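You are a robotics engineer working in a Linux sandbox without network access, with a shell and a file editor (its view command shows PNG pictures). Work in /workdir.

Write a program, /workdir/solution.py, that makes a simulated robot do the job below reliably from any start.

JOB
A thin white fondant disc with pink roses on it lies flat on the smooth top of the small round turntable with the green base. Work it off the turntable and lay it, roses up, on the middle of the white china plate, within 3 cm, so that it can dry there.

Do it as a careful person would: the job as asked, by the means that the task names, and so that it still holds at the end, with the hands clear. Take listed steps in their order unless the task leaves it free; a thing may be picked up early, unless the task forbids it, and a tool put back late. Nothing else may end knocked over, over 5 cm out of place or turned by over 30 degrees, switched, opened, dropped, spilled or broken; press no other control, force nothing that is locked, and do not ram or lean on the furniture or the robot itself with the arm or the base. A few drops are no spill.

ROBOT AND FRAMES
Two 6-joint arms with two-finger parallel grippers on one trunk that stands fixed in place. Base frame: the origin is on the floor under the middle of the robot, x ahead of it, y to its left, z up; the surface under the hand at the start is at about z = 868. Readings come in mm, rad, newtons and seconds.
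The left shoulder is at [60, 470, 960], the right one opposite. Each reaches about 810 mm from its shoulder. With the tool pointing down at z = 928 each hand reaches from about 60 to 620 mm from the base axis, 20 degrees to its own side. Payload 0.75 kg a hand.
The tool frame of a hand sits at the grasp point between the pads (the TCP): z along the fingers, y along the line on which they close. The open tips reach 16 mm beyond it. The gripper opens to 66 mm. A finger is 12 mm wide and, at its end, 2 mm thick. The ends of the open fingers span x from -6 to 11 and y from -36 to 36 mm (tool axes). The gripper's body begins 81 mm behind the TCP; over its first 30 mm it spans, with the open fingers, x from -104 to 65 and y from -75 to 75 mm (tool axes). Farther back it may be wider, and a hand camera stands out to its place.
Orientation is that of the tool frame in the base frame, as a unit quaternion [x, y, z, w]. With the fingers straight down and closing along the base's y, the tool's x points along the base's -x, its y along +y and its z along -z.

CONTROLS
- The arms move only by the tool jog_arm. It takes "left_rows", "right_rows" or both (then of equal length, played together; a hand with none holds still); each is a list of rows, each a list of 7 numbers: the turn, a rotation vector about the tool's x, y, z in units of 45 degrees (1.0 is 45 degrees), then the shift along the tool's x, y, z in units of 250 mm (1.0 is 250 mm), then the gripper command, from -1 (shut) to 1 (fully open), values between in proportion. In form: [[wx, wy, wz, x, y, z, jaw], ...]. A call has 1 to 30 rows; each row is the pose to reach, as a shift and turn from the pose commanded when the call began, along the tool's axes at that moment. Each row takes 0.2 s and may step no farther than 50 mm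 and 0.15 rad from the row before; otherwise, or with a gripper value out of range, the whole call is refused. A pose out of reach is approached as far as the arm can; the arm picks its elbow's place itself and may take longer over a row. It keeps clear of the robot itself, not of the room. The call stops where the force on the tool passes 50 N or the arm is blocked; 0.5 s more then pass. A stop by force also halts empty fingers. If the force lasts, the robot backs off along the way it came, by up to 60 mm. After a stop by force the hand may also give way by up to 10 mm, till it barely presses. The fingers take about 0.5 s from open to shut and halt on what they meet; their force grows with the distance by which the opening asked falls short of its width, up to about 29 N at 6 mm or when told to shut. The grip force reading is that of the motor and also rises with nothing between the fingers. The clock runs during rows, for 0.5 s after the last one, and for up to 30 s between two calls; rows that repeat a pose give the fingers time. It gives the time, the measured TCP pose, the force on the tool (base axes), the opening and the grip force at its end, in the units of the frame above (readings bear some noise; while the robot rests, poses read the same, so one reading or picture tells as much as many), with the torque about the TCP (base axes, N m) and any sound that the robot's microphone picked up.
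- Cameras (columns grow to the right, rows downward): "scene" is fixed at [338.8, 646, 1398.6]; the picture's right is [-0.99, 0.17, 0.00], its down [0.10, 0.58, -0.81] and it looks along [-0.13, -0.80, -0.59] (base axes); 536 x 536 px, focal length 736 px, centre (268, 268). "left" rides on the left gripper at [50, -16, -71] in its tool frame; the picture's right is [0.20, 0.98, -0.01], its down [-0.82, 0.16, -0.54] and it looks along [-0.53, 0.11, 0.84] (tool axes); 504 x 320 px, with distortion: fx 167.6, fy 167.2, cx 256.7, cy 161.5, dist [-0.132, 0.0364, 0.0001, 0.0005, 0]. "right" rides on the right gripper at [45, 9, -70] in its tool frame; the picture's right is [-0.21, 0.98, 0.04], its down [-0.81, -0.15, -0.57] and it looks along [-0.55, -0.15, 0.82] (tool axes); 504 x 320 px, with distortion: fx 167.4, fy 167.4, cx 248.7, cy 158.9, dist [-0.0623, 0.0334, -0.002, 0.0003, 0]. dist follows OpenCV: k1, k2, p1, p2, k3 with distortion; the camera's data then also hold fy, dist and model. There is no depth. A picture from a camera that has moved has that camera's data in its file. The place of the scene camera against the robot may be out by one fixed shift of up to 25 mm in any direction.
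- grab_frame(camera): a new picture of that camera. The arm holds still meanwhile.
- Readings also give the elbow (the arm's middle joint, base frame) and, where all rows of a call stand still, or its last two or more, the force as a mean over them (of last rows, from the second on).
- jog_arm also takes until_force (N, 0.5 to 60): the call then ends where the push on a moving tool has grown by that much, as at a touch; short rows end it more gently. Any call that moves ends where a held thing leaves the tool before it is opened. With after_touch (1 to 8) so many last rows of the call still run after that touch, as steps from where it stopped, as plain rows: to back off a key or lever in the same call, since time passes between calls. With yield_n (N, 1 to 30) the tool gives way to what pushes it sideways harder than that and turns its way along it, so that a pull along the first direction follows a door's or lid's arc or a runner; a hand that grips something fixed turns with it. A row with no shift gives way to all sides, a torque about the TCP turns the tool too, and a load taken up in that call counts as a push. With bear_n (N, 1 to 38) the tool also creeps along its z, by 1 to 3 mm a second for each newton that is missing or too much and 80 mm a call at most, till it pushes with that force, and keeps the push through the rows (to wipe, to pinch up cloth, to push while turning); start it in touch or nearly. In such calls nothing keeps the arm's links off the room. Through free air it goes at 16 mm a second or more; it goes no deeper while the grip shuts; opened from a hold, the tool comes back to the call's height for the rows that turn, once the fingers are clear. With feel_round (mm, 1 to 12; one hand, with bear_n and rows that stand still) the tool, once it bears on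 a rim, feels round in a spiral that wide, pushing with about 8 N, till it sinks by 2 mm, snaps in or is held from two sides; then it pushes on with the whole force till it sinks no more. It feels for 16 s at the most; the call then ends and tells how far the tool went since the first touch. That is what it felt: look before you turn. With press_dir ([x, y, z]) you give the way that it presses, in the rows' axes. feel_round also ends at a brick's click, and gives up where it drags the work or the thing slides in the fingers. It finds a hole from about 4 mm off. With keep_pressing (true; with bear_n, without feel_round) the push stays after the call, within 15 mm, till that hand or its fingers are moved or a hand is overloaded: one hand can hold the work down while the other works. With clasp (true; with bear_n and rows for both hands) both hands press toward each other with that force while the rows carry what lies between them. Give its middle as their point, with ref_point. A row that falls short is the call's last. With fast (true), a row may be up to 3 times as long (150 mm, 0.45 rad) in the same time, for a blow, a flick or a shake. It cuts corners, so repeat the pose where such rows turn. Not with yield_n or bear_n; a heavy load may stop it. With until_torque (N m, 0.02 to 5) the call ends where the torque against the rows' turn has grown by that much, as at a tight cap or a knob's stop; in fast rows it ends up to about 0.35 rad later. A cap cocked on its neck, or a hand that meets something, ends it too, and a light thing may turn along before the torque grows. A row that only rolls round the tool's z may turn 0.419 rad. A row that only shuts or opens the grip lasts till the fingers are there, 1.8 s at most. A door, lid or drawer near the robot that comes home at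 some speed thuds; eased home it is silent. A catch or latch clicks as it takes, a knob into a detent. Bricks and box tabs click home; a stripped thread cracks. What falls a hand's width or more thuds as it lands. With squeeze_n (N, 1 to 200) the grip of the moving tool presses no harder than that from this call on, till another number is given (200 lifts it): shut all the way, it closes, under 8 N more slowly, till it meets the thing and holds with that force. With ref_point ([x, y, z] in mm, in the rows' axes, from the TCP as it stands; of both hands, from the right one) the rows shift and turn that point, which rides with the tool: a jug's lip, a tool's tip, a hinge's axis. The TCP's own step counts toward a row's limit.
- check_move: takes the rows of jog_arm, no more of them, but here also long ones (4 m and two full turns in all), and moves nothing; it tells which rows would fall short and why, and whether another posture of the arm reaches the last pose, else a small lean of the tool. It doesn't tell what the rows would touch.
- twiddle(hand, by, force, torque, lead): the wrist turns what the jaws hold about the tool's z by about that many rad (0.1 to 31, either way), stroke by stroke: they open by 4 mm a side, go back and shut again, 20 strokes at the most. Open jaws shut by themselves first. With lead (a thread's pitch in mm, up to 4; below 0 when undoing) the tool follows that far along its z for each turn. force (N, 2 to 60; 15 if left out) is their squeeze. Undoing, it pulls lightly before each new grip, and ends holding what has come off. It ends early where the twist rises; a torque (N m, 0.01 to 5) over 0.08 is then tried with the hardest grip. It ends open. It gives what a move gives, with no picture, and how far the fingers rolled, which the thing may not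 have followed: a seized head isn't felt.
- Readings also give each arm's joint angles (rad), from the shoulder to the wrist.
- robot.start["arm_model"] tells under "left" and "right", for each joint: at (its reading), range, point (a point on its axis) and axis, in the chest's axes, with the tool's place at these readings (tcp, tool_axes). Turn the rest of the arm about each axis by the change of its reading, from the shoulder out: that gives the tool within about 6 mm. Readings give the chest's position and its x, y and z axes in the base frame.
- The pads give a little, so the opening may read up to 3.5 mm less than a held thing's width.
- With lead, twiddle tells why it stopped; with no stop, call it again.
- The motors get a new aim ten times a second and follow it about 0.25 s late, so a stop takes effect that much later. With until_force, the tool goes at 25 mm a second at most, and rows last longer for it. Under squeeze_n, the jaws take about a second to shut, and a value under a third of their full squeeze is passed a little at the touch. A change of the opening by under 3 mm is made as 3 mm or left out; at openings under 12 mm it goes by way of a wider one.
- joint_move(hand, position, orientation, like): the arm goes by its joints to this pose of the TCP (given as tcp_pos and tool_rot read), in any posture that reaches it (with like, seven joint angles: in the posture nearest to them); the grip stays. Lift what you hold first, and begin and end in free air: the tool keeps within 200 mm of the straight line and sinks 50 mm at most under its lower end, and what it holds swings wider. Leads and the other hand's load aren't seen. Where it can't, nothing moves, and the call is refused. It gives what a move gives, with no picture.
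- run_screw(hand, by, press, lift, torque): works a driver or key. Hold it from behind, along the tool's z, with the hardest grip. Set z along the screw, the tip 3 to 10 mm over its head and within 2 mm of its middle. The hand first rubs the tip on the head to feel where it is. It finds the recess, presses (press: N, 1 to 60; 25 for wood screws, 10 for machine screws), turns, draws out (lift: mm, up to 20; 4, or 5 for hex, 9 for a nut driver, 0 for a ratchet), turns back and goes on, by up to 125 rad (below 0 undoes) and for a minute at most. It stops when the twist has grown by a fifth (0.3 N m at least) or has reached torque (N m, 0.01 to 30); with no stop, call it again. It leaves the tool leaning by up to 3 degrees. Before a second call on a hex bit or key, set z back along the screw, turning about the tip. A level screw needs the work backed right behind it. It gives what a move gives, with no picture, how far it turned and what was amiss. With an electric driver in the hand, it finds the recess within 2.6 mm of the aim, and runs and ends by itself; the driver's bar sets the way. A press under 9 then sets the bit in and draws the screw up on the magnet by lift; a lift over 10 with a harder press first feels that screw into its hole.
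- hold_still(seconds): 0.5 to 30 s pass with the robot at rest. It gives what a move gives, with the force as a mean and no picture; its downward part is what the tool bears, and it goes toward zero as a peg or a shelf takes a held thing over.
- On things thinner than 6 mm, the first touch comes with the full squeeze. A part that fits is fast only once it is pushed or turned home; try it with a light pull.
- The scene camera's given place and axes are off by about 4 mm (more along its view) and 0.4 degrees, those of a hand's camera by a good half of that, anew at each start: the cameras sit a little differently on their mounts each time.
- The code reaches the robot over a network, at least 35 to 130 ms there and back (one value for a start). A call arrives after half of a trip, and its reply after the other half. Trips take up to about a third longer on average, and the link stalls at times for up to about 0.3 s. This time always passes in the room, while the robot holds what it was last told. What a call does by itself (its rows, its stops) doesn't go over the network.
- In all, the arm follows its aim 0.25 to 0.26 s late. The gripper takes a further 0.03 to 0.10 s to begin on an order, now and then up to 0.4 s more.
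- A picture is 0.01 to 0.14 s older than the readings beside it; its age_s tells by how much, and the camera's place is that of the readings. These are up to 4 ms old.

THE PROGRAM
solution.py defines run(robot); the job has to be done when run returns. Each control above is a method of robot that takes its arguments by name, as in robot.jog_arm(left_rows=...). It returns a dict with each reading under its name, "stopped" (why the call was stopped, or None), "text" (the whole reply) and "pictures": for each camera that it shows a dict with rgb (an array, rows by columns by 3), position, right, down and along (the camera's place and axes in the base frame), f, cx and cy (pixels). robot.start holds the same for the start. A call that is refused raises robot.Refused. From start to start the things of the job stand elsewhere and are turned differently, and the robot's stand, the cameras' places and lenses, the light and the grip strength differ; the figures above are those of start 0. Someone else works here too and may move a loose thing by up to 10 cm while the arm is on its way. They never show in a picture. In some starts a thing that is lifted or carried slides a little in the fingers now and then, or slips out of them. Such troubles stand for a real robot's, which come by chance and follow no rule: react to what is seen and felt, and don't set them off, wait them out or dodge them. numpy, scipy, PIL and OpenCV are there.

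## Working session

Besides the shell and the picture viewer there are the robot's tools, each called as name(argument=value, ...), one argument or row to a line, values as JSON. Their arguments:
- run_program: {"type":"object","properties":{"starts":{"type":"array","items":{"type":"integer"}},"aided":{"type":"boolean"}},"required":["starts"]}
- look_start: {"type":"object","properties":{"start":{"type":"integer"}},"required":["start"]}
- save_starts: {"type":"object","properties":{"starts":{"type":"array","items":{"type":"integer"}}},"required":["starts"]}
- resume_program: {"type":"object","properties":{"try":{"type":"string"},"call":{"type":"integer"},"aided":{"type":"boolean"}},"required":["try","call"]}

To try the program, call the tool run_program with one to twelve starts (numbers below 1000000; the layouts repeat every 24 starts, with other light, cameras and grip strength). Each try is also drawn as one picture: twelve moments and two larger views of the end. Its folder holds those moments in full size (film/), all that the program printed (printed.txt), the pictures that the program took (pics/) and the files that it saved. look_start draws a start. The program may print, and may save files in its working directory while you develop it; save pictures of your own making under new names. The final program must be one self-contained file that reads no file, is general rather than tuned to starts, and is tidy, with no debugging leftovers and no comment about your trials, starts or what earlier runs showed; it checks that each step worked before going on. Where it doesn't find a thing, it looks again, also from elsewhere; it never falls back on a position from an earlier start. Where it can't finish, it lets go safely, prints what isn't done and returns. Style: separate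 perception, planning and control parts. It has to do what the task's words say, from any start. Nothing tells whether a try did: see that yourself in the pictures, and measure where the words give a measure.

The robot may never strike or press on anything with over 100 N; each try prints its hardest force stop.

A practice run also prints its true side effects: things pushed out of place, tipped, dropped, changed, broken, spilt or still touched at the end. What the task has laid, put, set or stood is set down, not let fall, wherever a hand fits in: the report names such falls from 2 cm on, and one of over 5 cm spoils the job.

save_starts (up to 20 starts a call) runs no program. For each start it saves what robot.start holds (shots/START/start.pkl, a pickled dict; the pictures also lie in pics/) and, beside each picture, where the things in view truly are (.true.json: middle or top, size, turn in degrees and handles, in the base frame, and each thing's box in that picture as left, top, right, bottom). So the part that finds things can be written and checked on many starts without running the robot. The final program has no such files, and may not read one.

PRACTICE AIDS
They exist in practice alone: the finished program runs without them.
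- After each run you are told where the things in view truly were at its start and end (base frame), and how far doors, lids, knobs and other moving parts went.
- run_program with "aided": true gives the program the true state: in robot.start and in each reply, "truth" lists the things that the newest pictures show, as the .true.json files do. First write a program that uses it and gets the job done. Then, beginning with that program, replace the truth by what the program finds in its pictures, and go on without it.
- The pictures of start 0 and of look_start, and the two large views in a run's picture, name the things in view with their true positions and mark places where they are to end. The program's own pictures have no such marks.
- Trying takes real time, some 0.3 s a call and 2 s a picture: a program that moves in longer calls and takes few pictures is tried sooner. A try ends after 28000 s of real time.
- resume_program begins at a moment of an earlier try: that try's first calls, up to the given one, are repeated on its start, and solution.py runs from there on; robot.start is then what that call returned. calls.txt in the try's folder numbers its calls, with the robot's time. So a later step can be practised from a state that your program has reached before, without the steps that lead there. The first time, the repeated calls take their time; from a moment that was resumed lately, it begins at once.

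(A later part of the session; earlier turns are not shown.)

View /workdir/dev/m0.png

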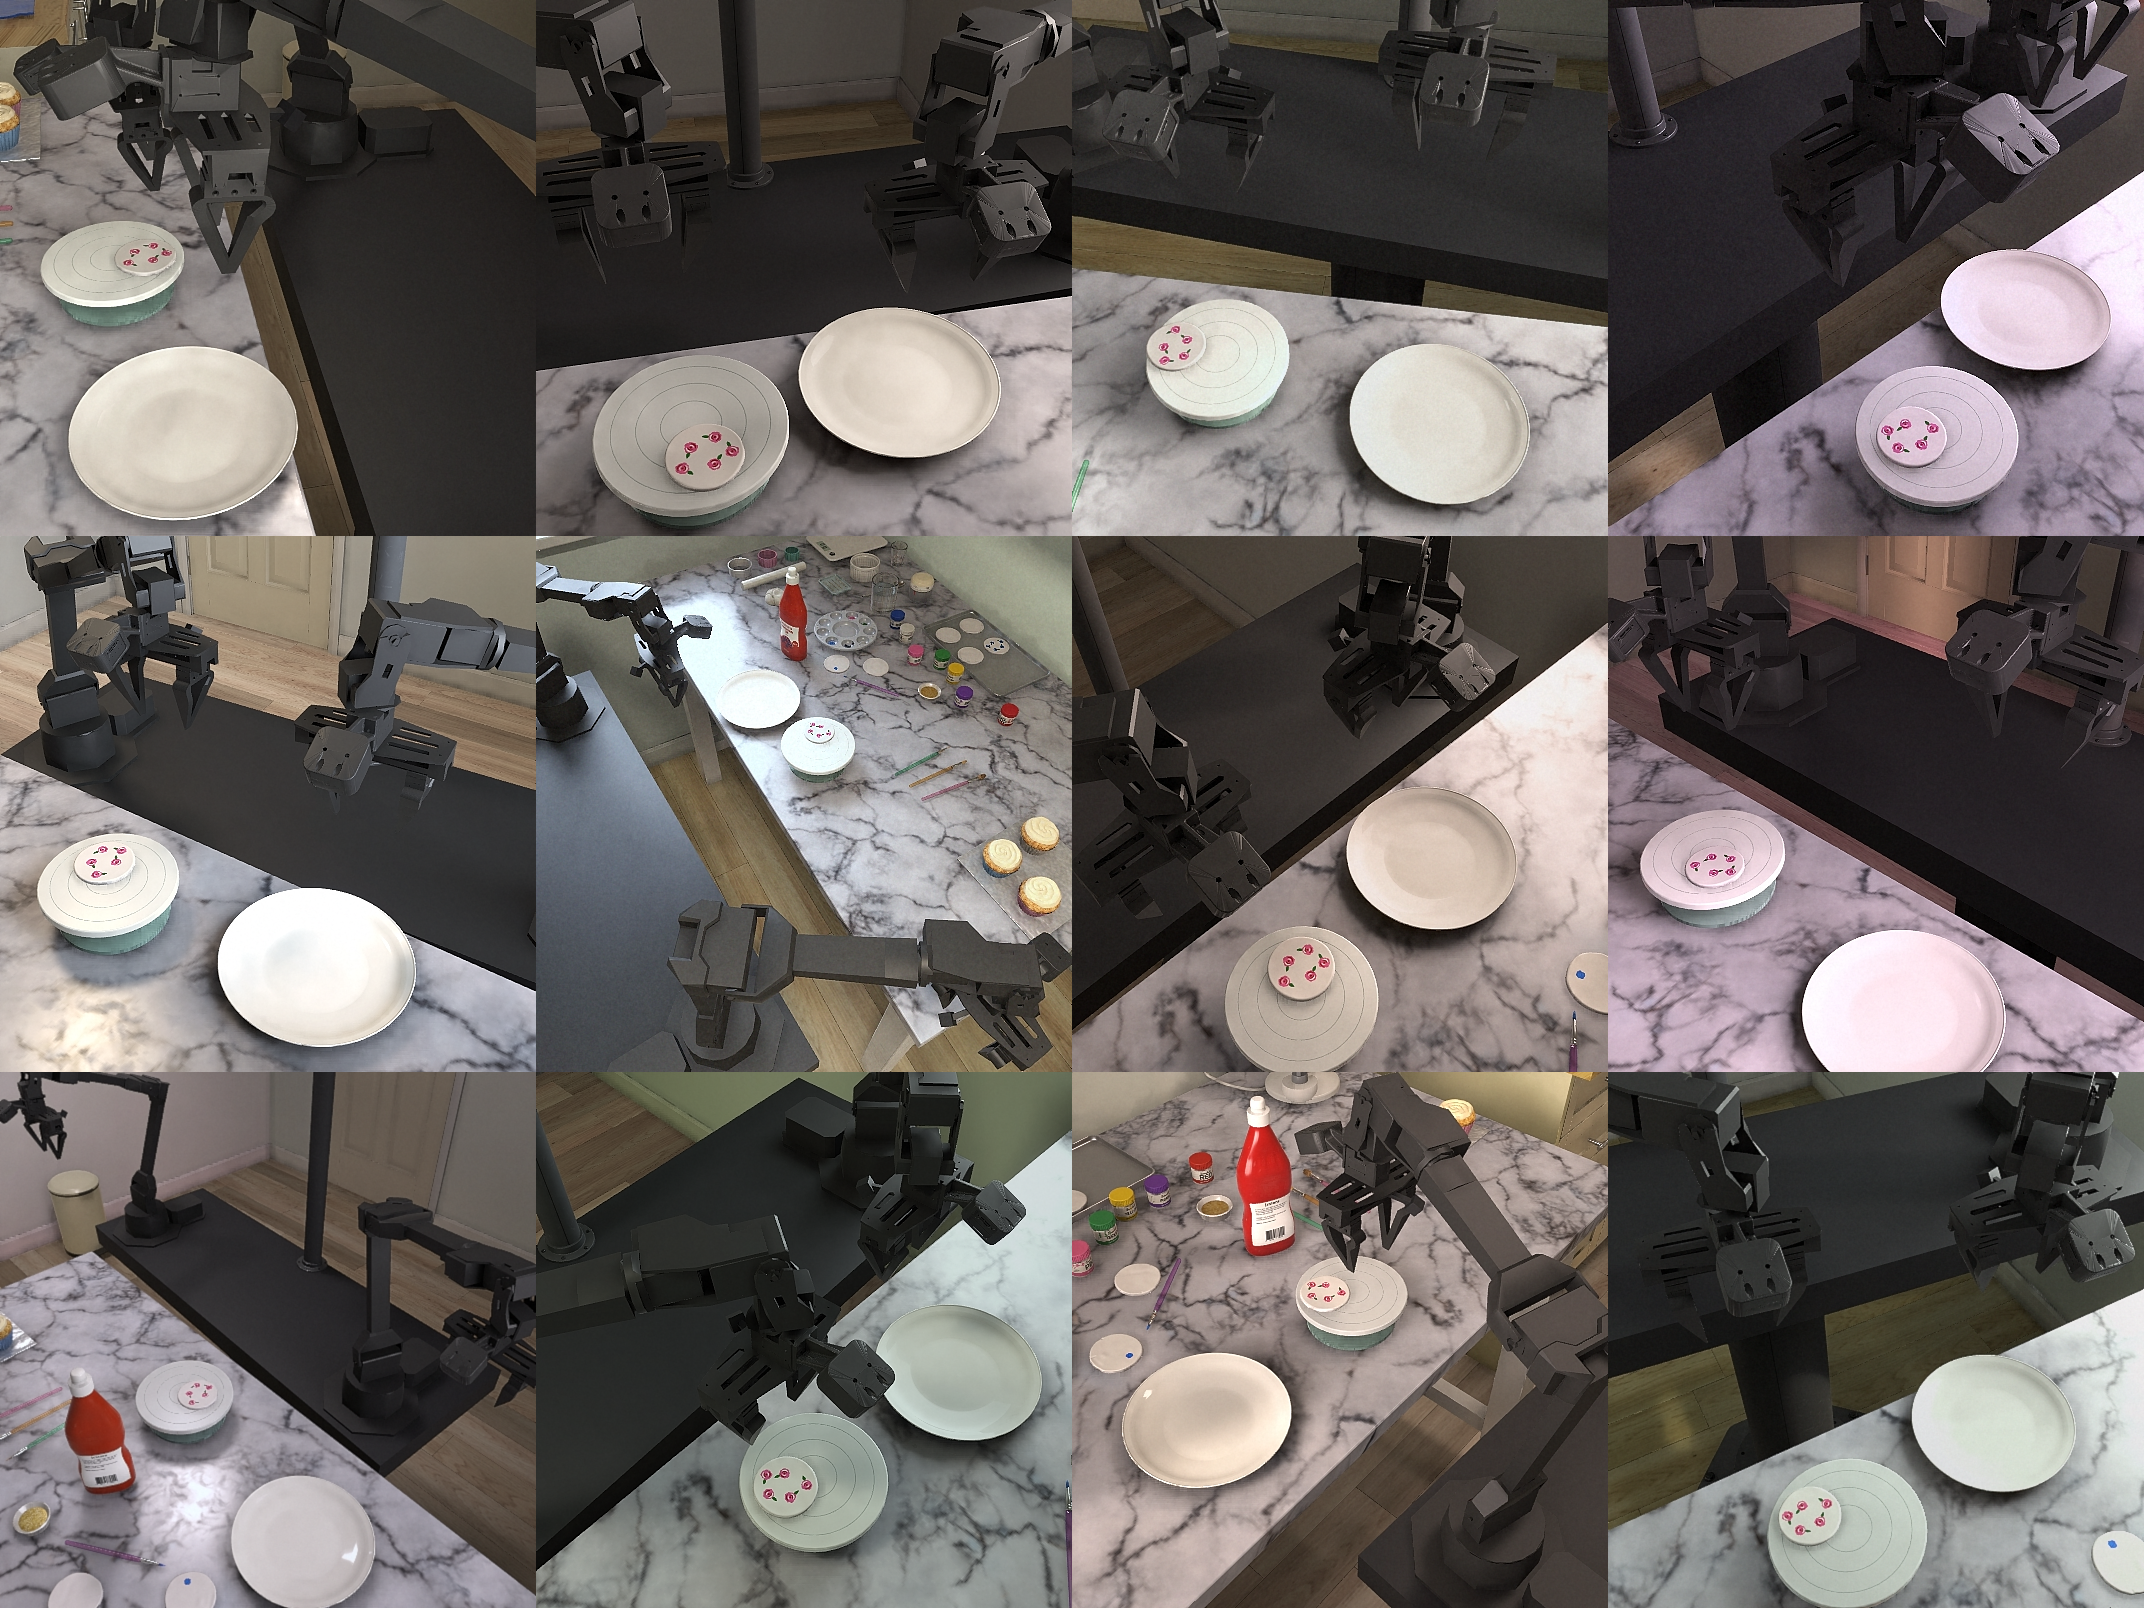

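View /workdir/dev/m1.png

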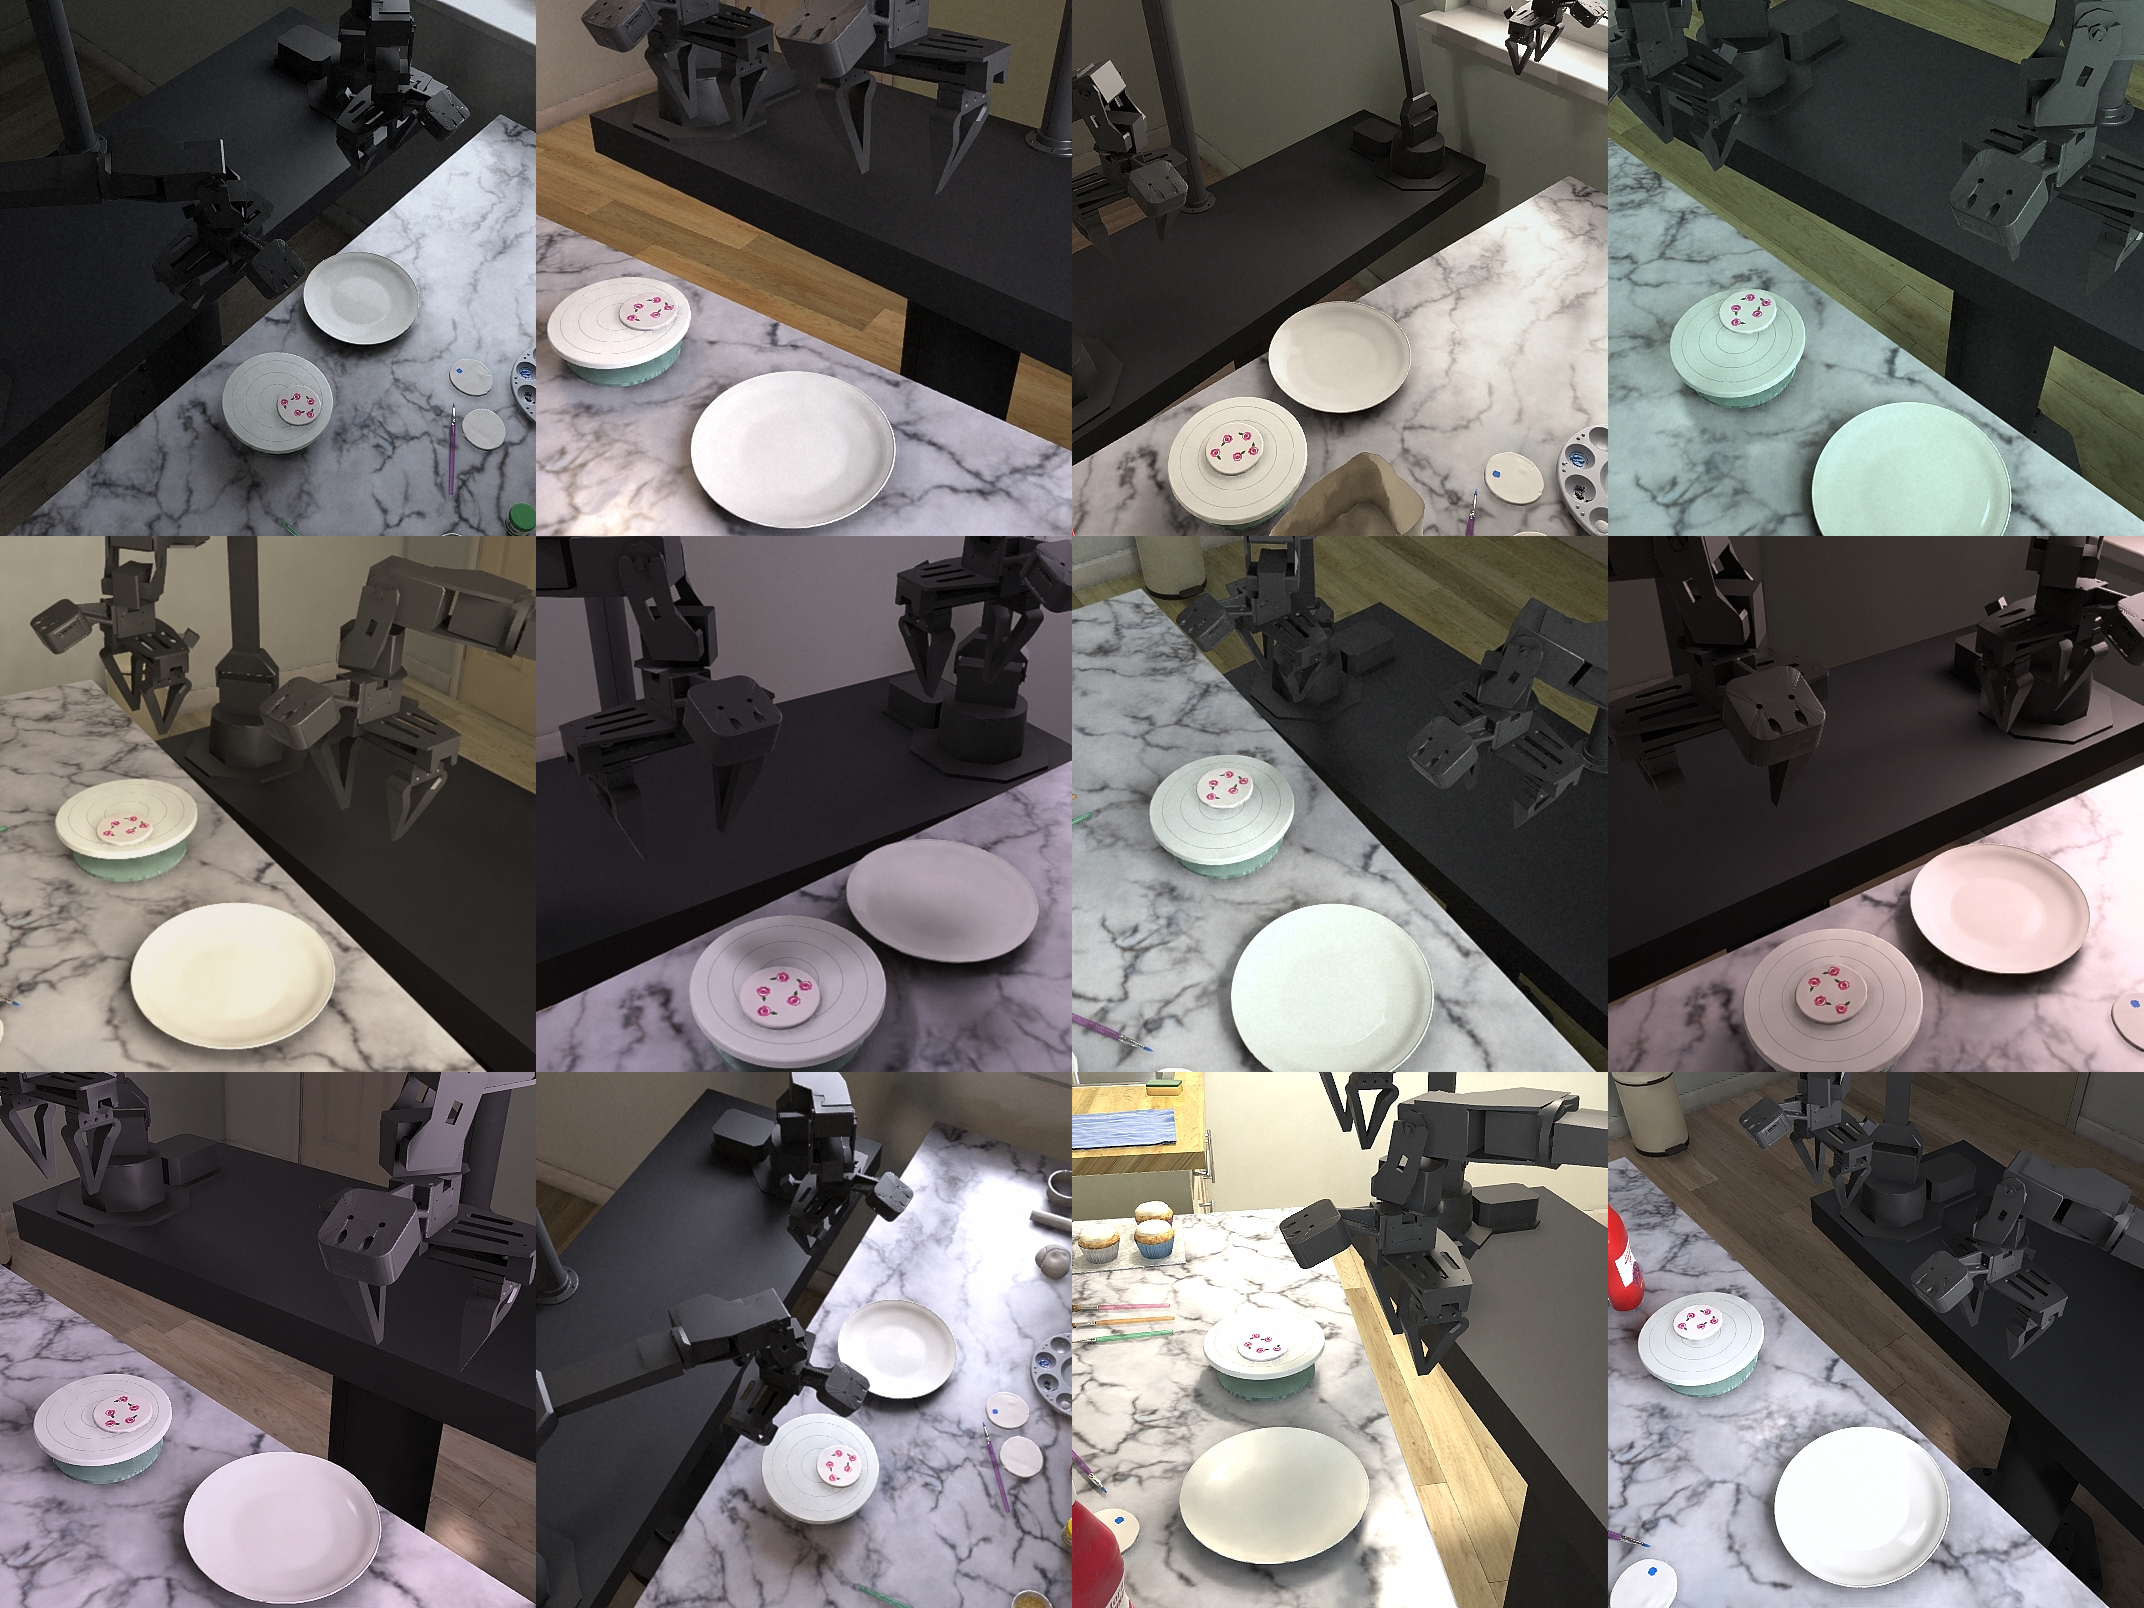

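```bash
cd /workdir; python3 - <<'E'
from PIL import Image
import json,pickle,numpy as np
im=Image.new('RGB',(504*4,320*6))
for s in range(24):
    c='left' if s in (5,8,10) else 'right'
    im.paste(Image.open(f'/workdir/shots/{s}/pics/000_{c}.png'),(504*(s%4),320*(s//4)))
im.save('/workdir/dev/h0.png')
for s in range(24):
    T={}
    for c in ['scene','left','right']:
        for t in json.load(open(f'shots/{s}/pics/000_{c}.true.json'))['things']: T[t['name']]=t
    d=np.array(T['pink rose topper']['centre']);p=np.array(T['side plate']['centre'])
    if 'turntable plate' in T: d=np.array(T['turntable plate']['centre'])
    o=[]
    for n,t in T.items():
        if 'foot_top_z' in t and t['foot_top_z'][1]-t['foot_top_z'][0]>25 and 'turntable' not in n:
            c=np.array(t['centre']); o.append((n,(c-d)[:2].astype(int).tolist(),(c-p)[:2].astype(int).tolist(),t['size']))
    print(s,o)
E
```

```text
0 [('washing-up liquid', [42, 616], [105, 372], [83.0, 53.0, 227.0])]
1 []
2 [('washing-up liquid', [80, -376], [77, -617], [73.0, 47.0, 218.0])]
3 []
4 [('washing-up liquid', [116, 508], [153, 257], [84.0, 54.0, 249.0])]
5 [('washing-up liquid', [151, 348], [175, 120], [81.0, 52.0, 241.0])]
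6 [('washing-up liquid', [181, 470], [213, 228], [81.0, 52.0, 243.0])]
7 [('washing-up liquid', [139, -259], [138, -531], [74.0, 47.0, 223.0])]
8 []
9 [('washing-up liquid', [209, 480], [177, 233], [83.0, 53.0, 229.0])]
10 [('washing-up liquid', [212, -27], [221, -297], [83.0, 53.0, 259.0])]
11 [('washing-up liquid', [178, -2], [252, -209], [74.0, 47.0, 202.0])]
12 []
13 [('washing-up liquid', [203, 5], [210, -230], [72.0, 46.0, 200.0])]
14 [('washing-up liquid', [-41, -210], [2, -426], [81.0, 52.0, 252.0])]
15 [('washing-up liquid', [70, 601], [58, 356], [75.0, 48.0, 202.0])]
16 [('gel colour pot', [368, 43], [351, -223], [34.0, 34.0, 37.0])]
17 []
18 [('washing-up liquid', [187, 462], [146, 192], [84.0, 54.0, 254.0])]
19 []
20 []
21 []
22 [('washing-up liquid', [203, 364], [167, 139], [73.0, 47.0, 217.0])]
23 [('washing-up liquid', [50, -201], [104, -531], [82.0, 53.0, 230.0])]
```

View /workdir/dev/h0.png

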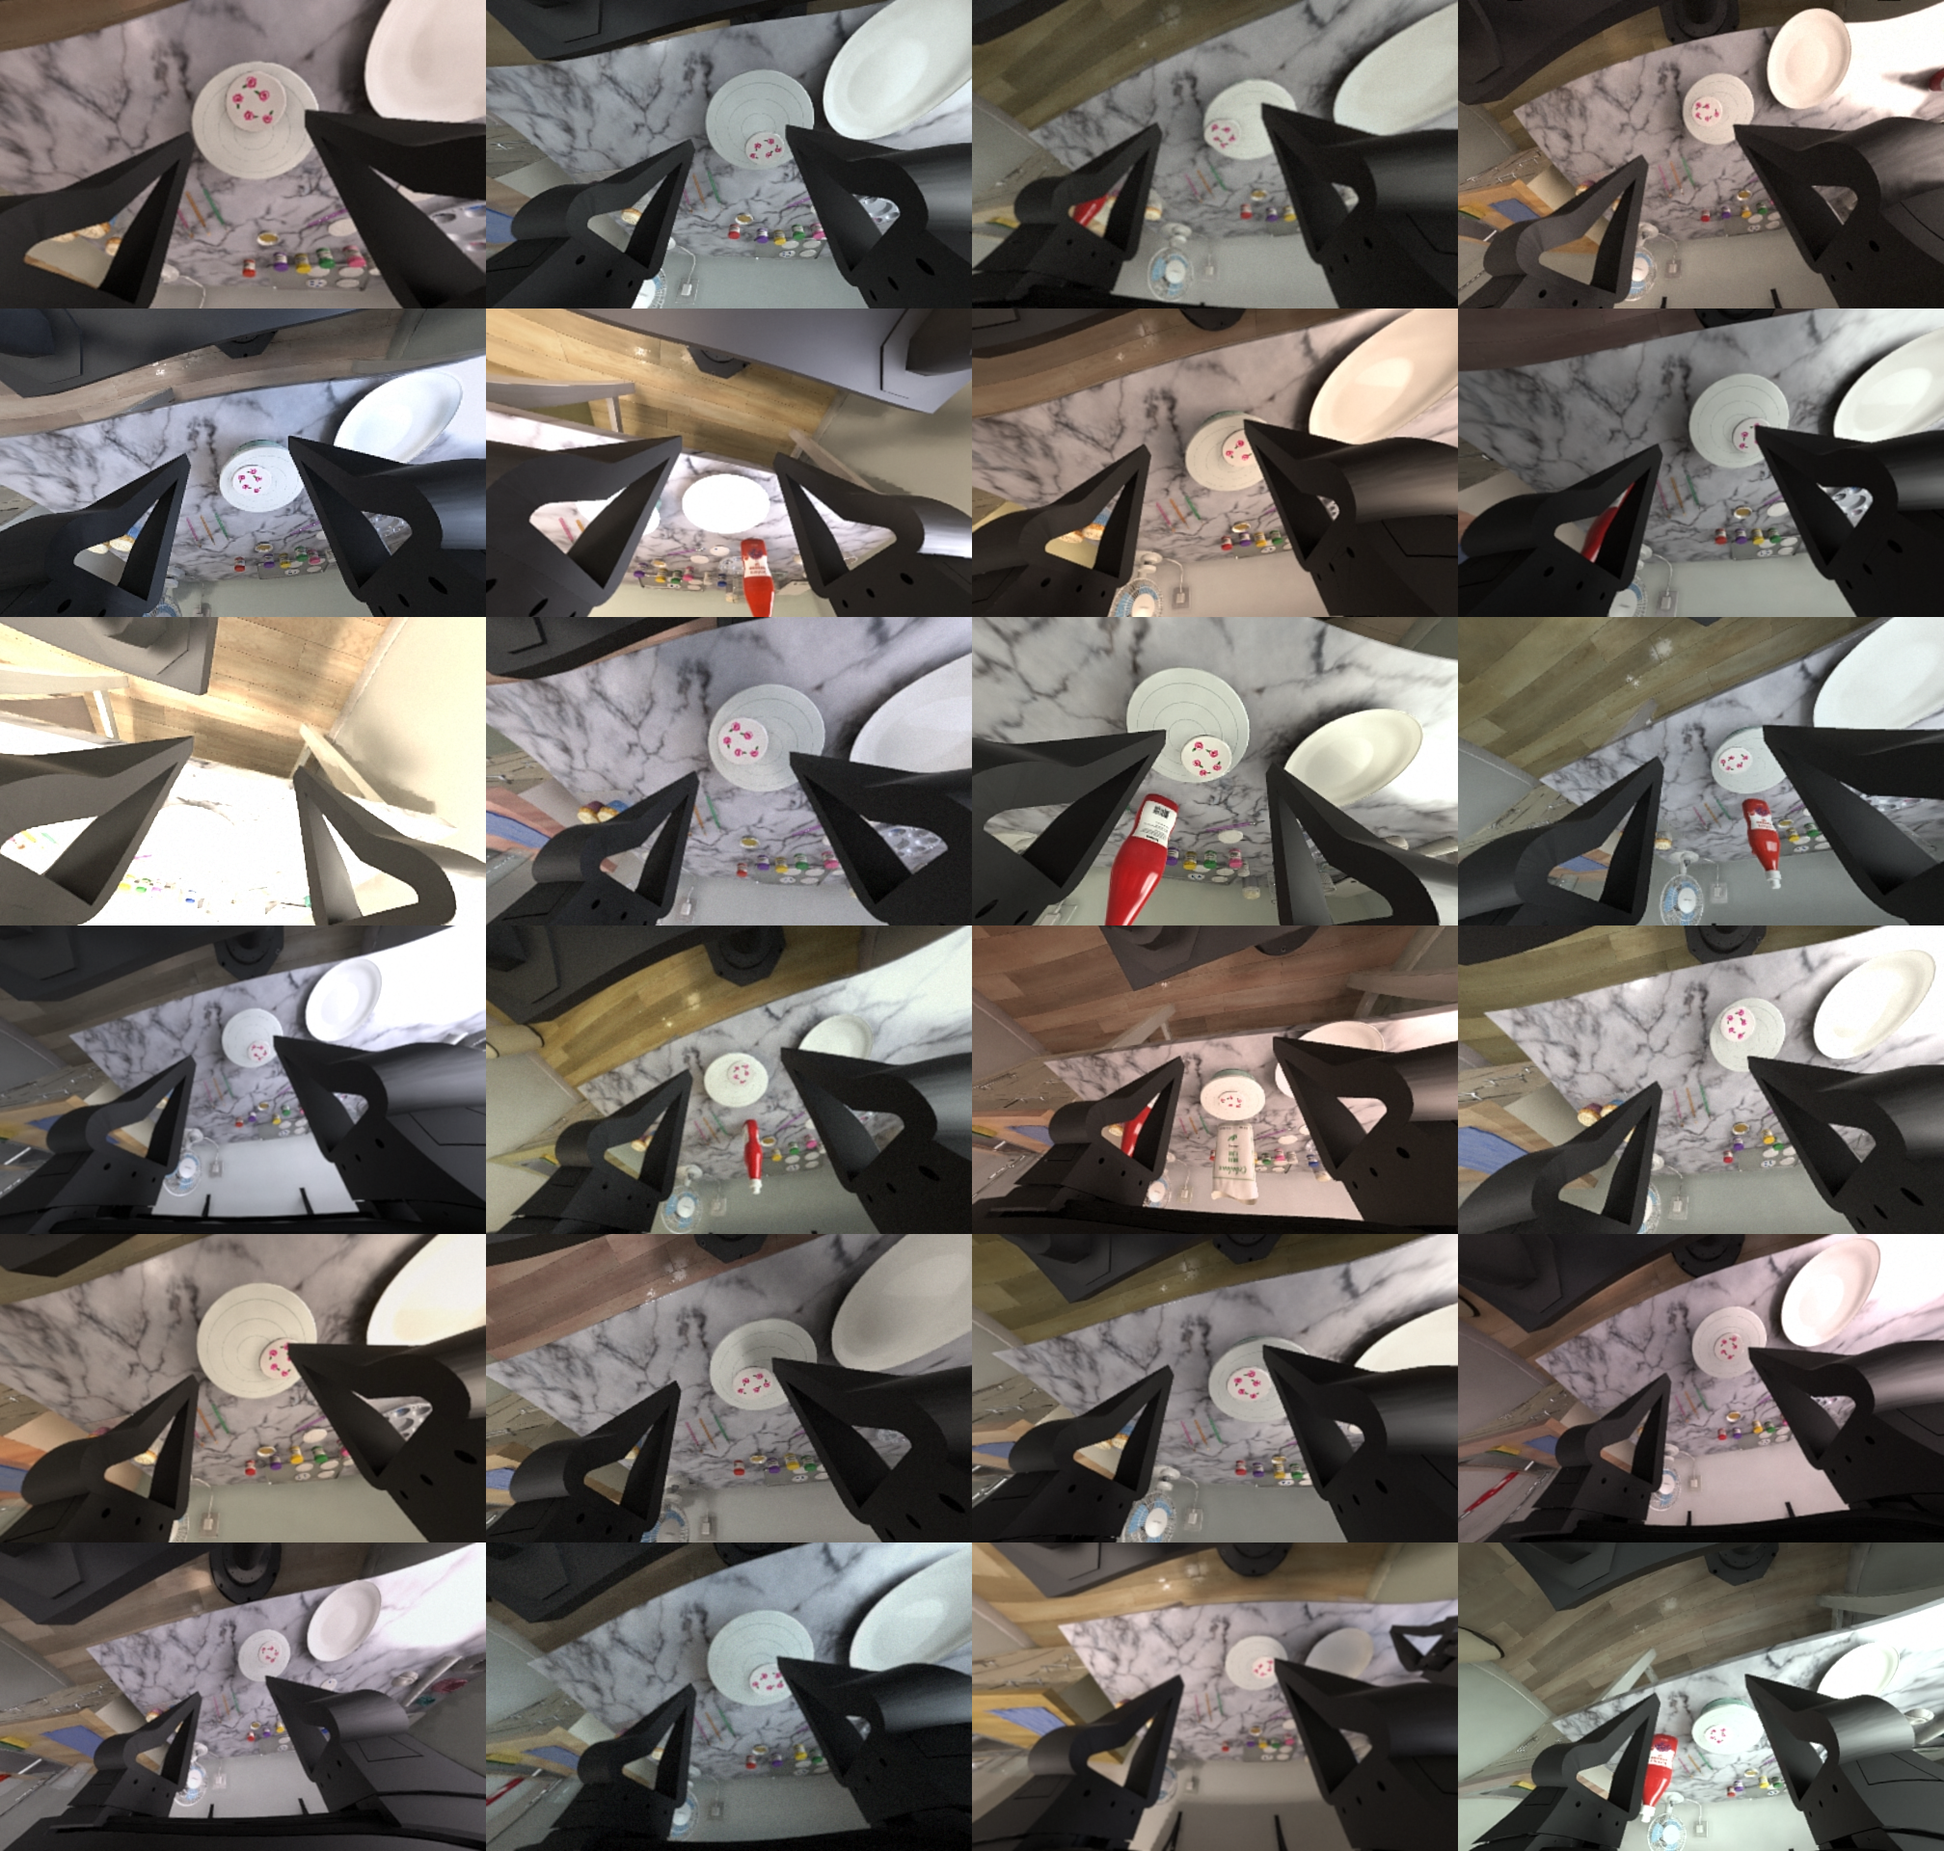

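```bash
cd /workdir; cat > dev/base.py <<'E'
import numpy as np, pickle, time
from scipy.spatial.transform import Rotation as Rot
np.set_printoptions(precision=1, suppress=True, linewidth=200)
LOG=[]
class Arm:
    def __init__(s, robot, side):
        s.robot, s.side = robot, side
        s.last = robot.start
        s.cp, s.cR = s.p.copy(), s.R.copy()
        s.jaw = 1.0
    @property
    def p(s): return np.array(s.last[s.side+'_tcp_pos'],float)
    @property
    def R(s): return Rot.from_quat(s.last[s.side+'_tool_rot']).as_matrix()
    @property
    def F(s): return np.array(s.last[s.side+'_wrist_force'],float)
    @property
    def q(s): return np.array(s.last[s.side+'_joint angles'],float)
    def go(s, p=None, R=None, jaw=None, step=25., rstep=0.12, hold=0, tag='', **kw):
        p = s.cp if p is None else np.array(p,float); R = s.cR if R is None else R
        if jaw is not None: s.jaw=jaw
        d = s.cR.T@(p-s.cp); w = Rot.from_matrix(s.cR.T@R).as_rotvec()
        n = int(max(1,np.ceil(np.linalg.norm(d)/step),np.ceil(np.linalg.norm(w)/rstep)))
        rows=[list(w*k/n/(np.pi/4))+list(d*k/n/250)+[s.jaw] for k in range(1,n+1)]
        rows+= [rows[-1]]*hold
        rows=[[float(v) for v in r] for r in rows]
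        s.last = s.robot.jog_arm(**{s.side+'_rows':rows}, **kw)
        s.cp, s.cR = p.copy(), R.copy()
        s.show(tag)
        return s.last
    def show(s,tag=''):
        print(tag,'t',s.last['time_s'],'cmd',s.cp,'read',s.p,'err',s.p-s.cp,'rerr',np.degrees(Rot.from_matrix(s.R@s.cR.T).as_rotvec()),'F',s.F,'T',s.last[s.side+'_ft_torque'],'gap',s.last[s.side+'_finger_gap'],s.last[s.side+'_gripper_force'],'stop',s.last['stopped'])
def grab(robot,cam,tag=''):
    r=robot.grab_frame(camera=cam); LOG.append((tag,cam,r)); return r
def save():
    pickle.dump(LOG,open('log.pkl','wb'))
def truth(r):
    t=r.get('truth')
    return t
DOWN=np.array([[-1,0,0],[0,1,0],[0,0,-1.]])
E
cat dev/base.py > solution.py; cat >> solution.py <<'E'
def run(robot):
    print(robot.start.get('truth'))
    a=Arm(robot,'right')
    r=a.go(jaw=-1,hold=3)
    print(r['text'], r.keys(), r['pictures'].keys())
    r=grab(robot,'right'); print(r['text'], r.keys(), r['pictures'].keys()); print(r.get('truth'))
    a.go([425,-88,990],DOWN); grab(robot,'right'); grab(robot,'scene')
    a.go([425,-88,950],DOWN); grab(robot,'right'); grab(robot,'scene')
    for z in range(948,920,-2):
        a.go([425,-88,z],hold=2)
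    grab(robot,'right'); grab(robot,'scene')
    for z in range(924,950,2):
        a.go([425,-88,z],hold=2)
    a.go([425,-88,960])
    r=a.go([425,-88,915],step=2,until_force=3); print(r['text'])
    r=robot.jog_arm(right_rows=[[0,0,0,0,0,0,-1]]*3); print(r['text'])
    r=robot.jog_arm(right_rows=[[0,0,0,0,0,-0.1,-1]]*3); print(r['text'])
    r=robot.check_move(right_rows=[[0,0,0,0,0,-0.1,-1],[0,0,0,-3,0,-0.1,-1]]); print(r)
    save()
E
```

```text
(no output)
```

run_program(
  starts=[0],
  aided=true,
)

```text
start 0: the program ran to its end; ended at 44 s after 42 calls; force stops 0; side effects: none; picture: runs/003_start0/film.png
truly, at the start (base frame, mm): pink rose topper middle [360.0, -76.0, 917.0], turned -70.0 degrees; side plate middle [335.0, 161.0, 878.0], turned 1.0 degrees; turntable plate middle [398.0, -83.0, 909.0], turned to 0.0 degrees (shut 0.0, open 360.0); icing turntable middle [398.0, -83.0, 885.0], turned -89.0 degrees; green liner brush middle [615.0, -203.0, 872.0], turned -176.0 degrees; orange wash brush middle [622.0, -251.0, 872.0], turned -180.0 degrees; purple paintbrush middle [642.0, 73.0, 872.0], turned -56.0 degrees; part-painted topper middle [584.0, 205.0, 870.0], turned -86.0 degrees; pink dusting brush middle [629.0, -300.0, 872.0], turned 176.0 degrees; washing-up liquid middle [440.0, 533.0, 981.0], turned -157.0 degrees; gold dust pan middle [725.0, -94.0, 874.0], turned -80.0 degrees; plain topper middle [705.0, 91.0, 870.0], turned -47.0 degrees
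truly, at the end (base frame, mm): pink rose topper middle [361.0, -74.0, 917.0], turned -73.0 degrees; side plate middle [335.0, 161.0, 878.0], turned 1.0 degrees; turntable plate middle [398.0, -83.0, 909.0], turned to -3.3 degrees (shut 0.0, open 360.0); icing turntable middle [398.0, -83.0, 885.0], turned -89.0 degrees; green liner brush middle [615.0, -203.0, 872.0], turned -176.0 degrees; orange wash brush middle [622.0, -251.0, 872.0], turned -180.0 degrees; pink dusting brush middle [629.0, -300.0, 872.0], turned 176.0 degrees; gold dust pan middle [725.0, -94.0, 874.0], turned -80.0 degrees; plain topper middle [705.0, 91.0, 870.0], turned -47.0 degrees; part-painted topper middle [584.0, 205.0, 870.0], turned -86.0 degrees; washing-up liquid middle [440.0, 533.0, 981.0], turned -157.0 degrees; green lid middle [820.0, 53.0, 902.0], turned -130.0 degrees; cupcake middle [583.0, -502.0, 900.0]
truly, parts that move: turntable plate turns from 0 (shut) to 360 (open) degrees: 0 at the start, -3.3 to 0.1 on the way, -3.3 at the end
 1.0]]
{'stopped': None, 'text': 'right hand would fall short: row 2 (row 2: the arm is stretched; short by 717.0 mm and 0.0 rad; no clear posture reaches the last pose from here)', 'right hand would fall short': 'row 2 (row 2: the arm is stretched; short by 717.0 mm and 0.0 rad; no clear posture reaches the last pose from here)', 'truth': [{'name': 'pink rose topper', 'centre': [361.0, -74.0, 917.0], 'size': [72.0, 71.0, 4.0], 'yaw': -73.0, 'tilt': 0, 'foot_top_z': [915.0, 919.0]}, {'name': 'side plate', 'centre': [335.0, 161.0, 878.0], 'size': [214.0, 211.0, 20.0], 'yaw': 1.0, 'tilt': 0, 'foot_top_z': [868.0, 888.0]}, {'name': 'turntable plate', 'centre': [398.0, -83.0, 909.0], 'handles': [[317.0, -80.0, 911.0]], 'moves': 'turns', 'axis':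 [0.0, 0.0, 1.0], 'pivot': [398.0, -83.0, 868.0], 'now': -3.3, 'shut_open': [0.0, 360.0]}, {'name': 'icing turntable', 'centre': [398.0, -83.0, 885.0], 'size': [137.0, 137.0, 36.0], 'yaw': -89.0, 'tilt': 0, 'foot_top_z': [868.0, 903.0]}, {'name': 'green liner brush', 'centre': [615.0, -203.0, 872.0], 'size': [8.0, 8.0, 165.0], 'yaw': -176.0, 'tilt': 90, 'foot_top_z': [867.0, 877.0]}, {'name': 'orange wash brush', 'centre': [622.0, -251.0, 872.0], 'size': [9.0, 9.0, 171.0], 'yaw': -180.0, 'tilt': 90, 'foot_top_z': [867.0, 877.0]}, {'name': 'purple paintbrush', 'centre': [642.0, 73.0, 872.0], 'size': [8.0, 8.0, 161.0], 'yaw': -56.0, 'tilt': 90, 'foot_top_z': [867.0, 877.0]}, {'name': 'pink dusting brush', 'centre': [629.0, -300.0, 872.0], 'size': [12.0, 12.0, 175.0], 'yaw': 176.0, 'tilt': 90, 'foot_top_z': [865.0, 878.0]}, {'name': 'gold dust pan', 'centre': [725.0, -94.0, 874.0], 'size': [59.0, 56.0, 13.0], 'yaw': -80.0, 'tilt': 0, 'foot_top_z': [868.0, 881.0]}, {'name': 'plain topper', 'centre': [705.0, 91.0, 870.0], 'size': [73.0, 71.0, 4.0], 'yaw': -47.0, 'tilt': 0, 'foot_top_z': [868.0, 872.0]}, {'name': 'part-painted topper', 'centre': [584.0, 205.0, 870.0], 'size': [73.0, 75.0, 4.0], 'yaw': -86.0, 'tilt': 0, 'foot_top_z': [868.0, 872.0]}, {'name': 'washing-up liquid', 'centre': [440.0, 533.0, 981.0], 'size': [83.0, 53.0, 227.0], 'yaw': -157.0, 'tilt': 0, 'foot_top_z': [868.0, 1095.0]}, {'name': 'green lid', 'centre': [820.0, 53.0, 902.0], 'size': [40.0, 40.0, 11.0], 'yaw': -130.0, 'tilt': 0, 'foot_top_z': [896.0, 907.0]}, {'name': 'cupcake', 'centre': [583.0, -502.0, 900.0], 'corners': [[620.0, -501.0, 906.0], [582.0, -464.0, 906.0], [545.0, -502.0, 906.0], [583.0, -539.0, 906.0]], 'top_z': 928.0}], 'pictures': {}}
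```

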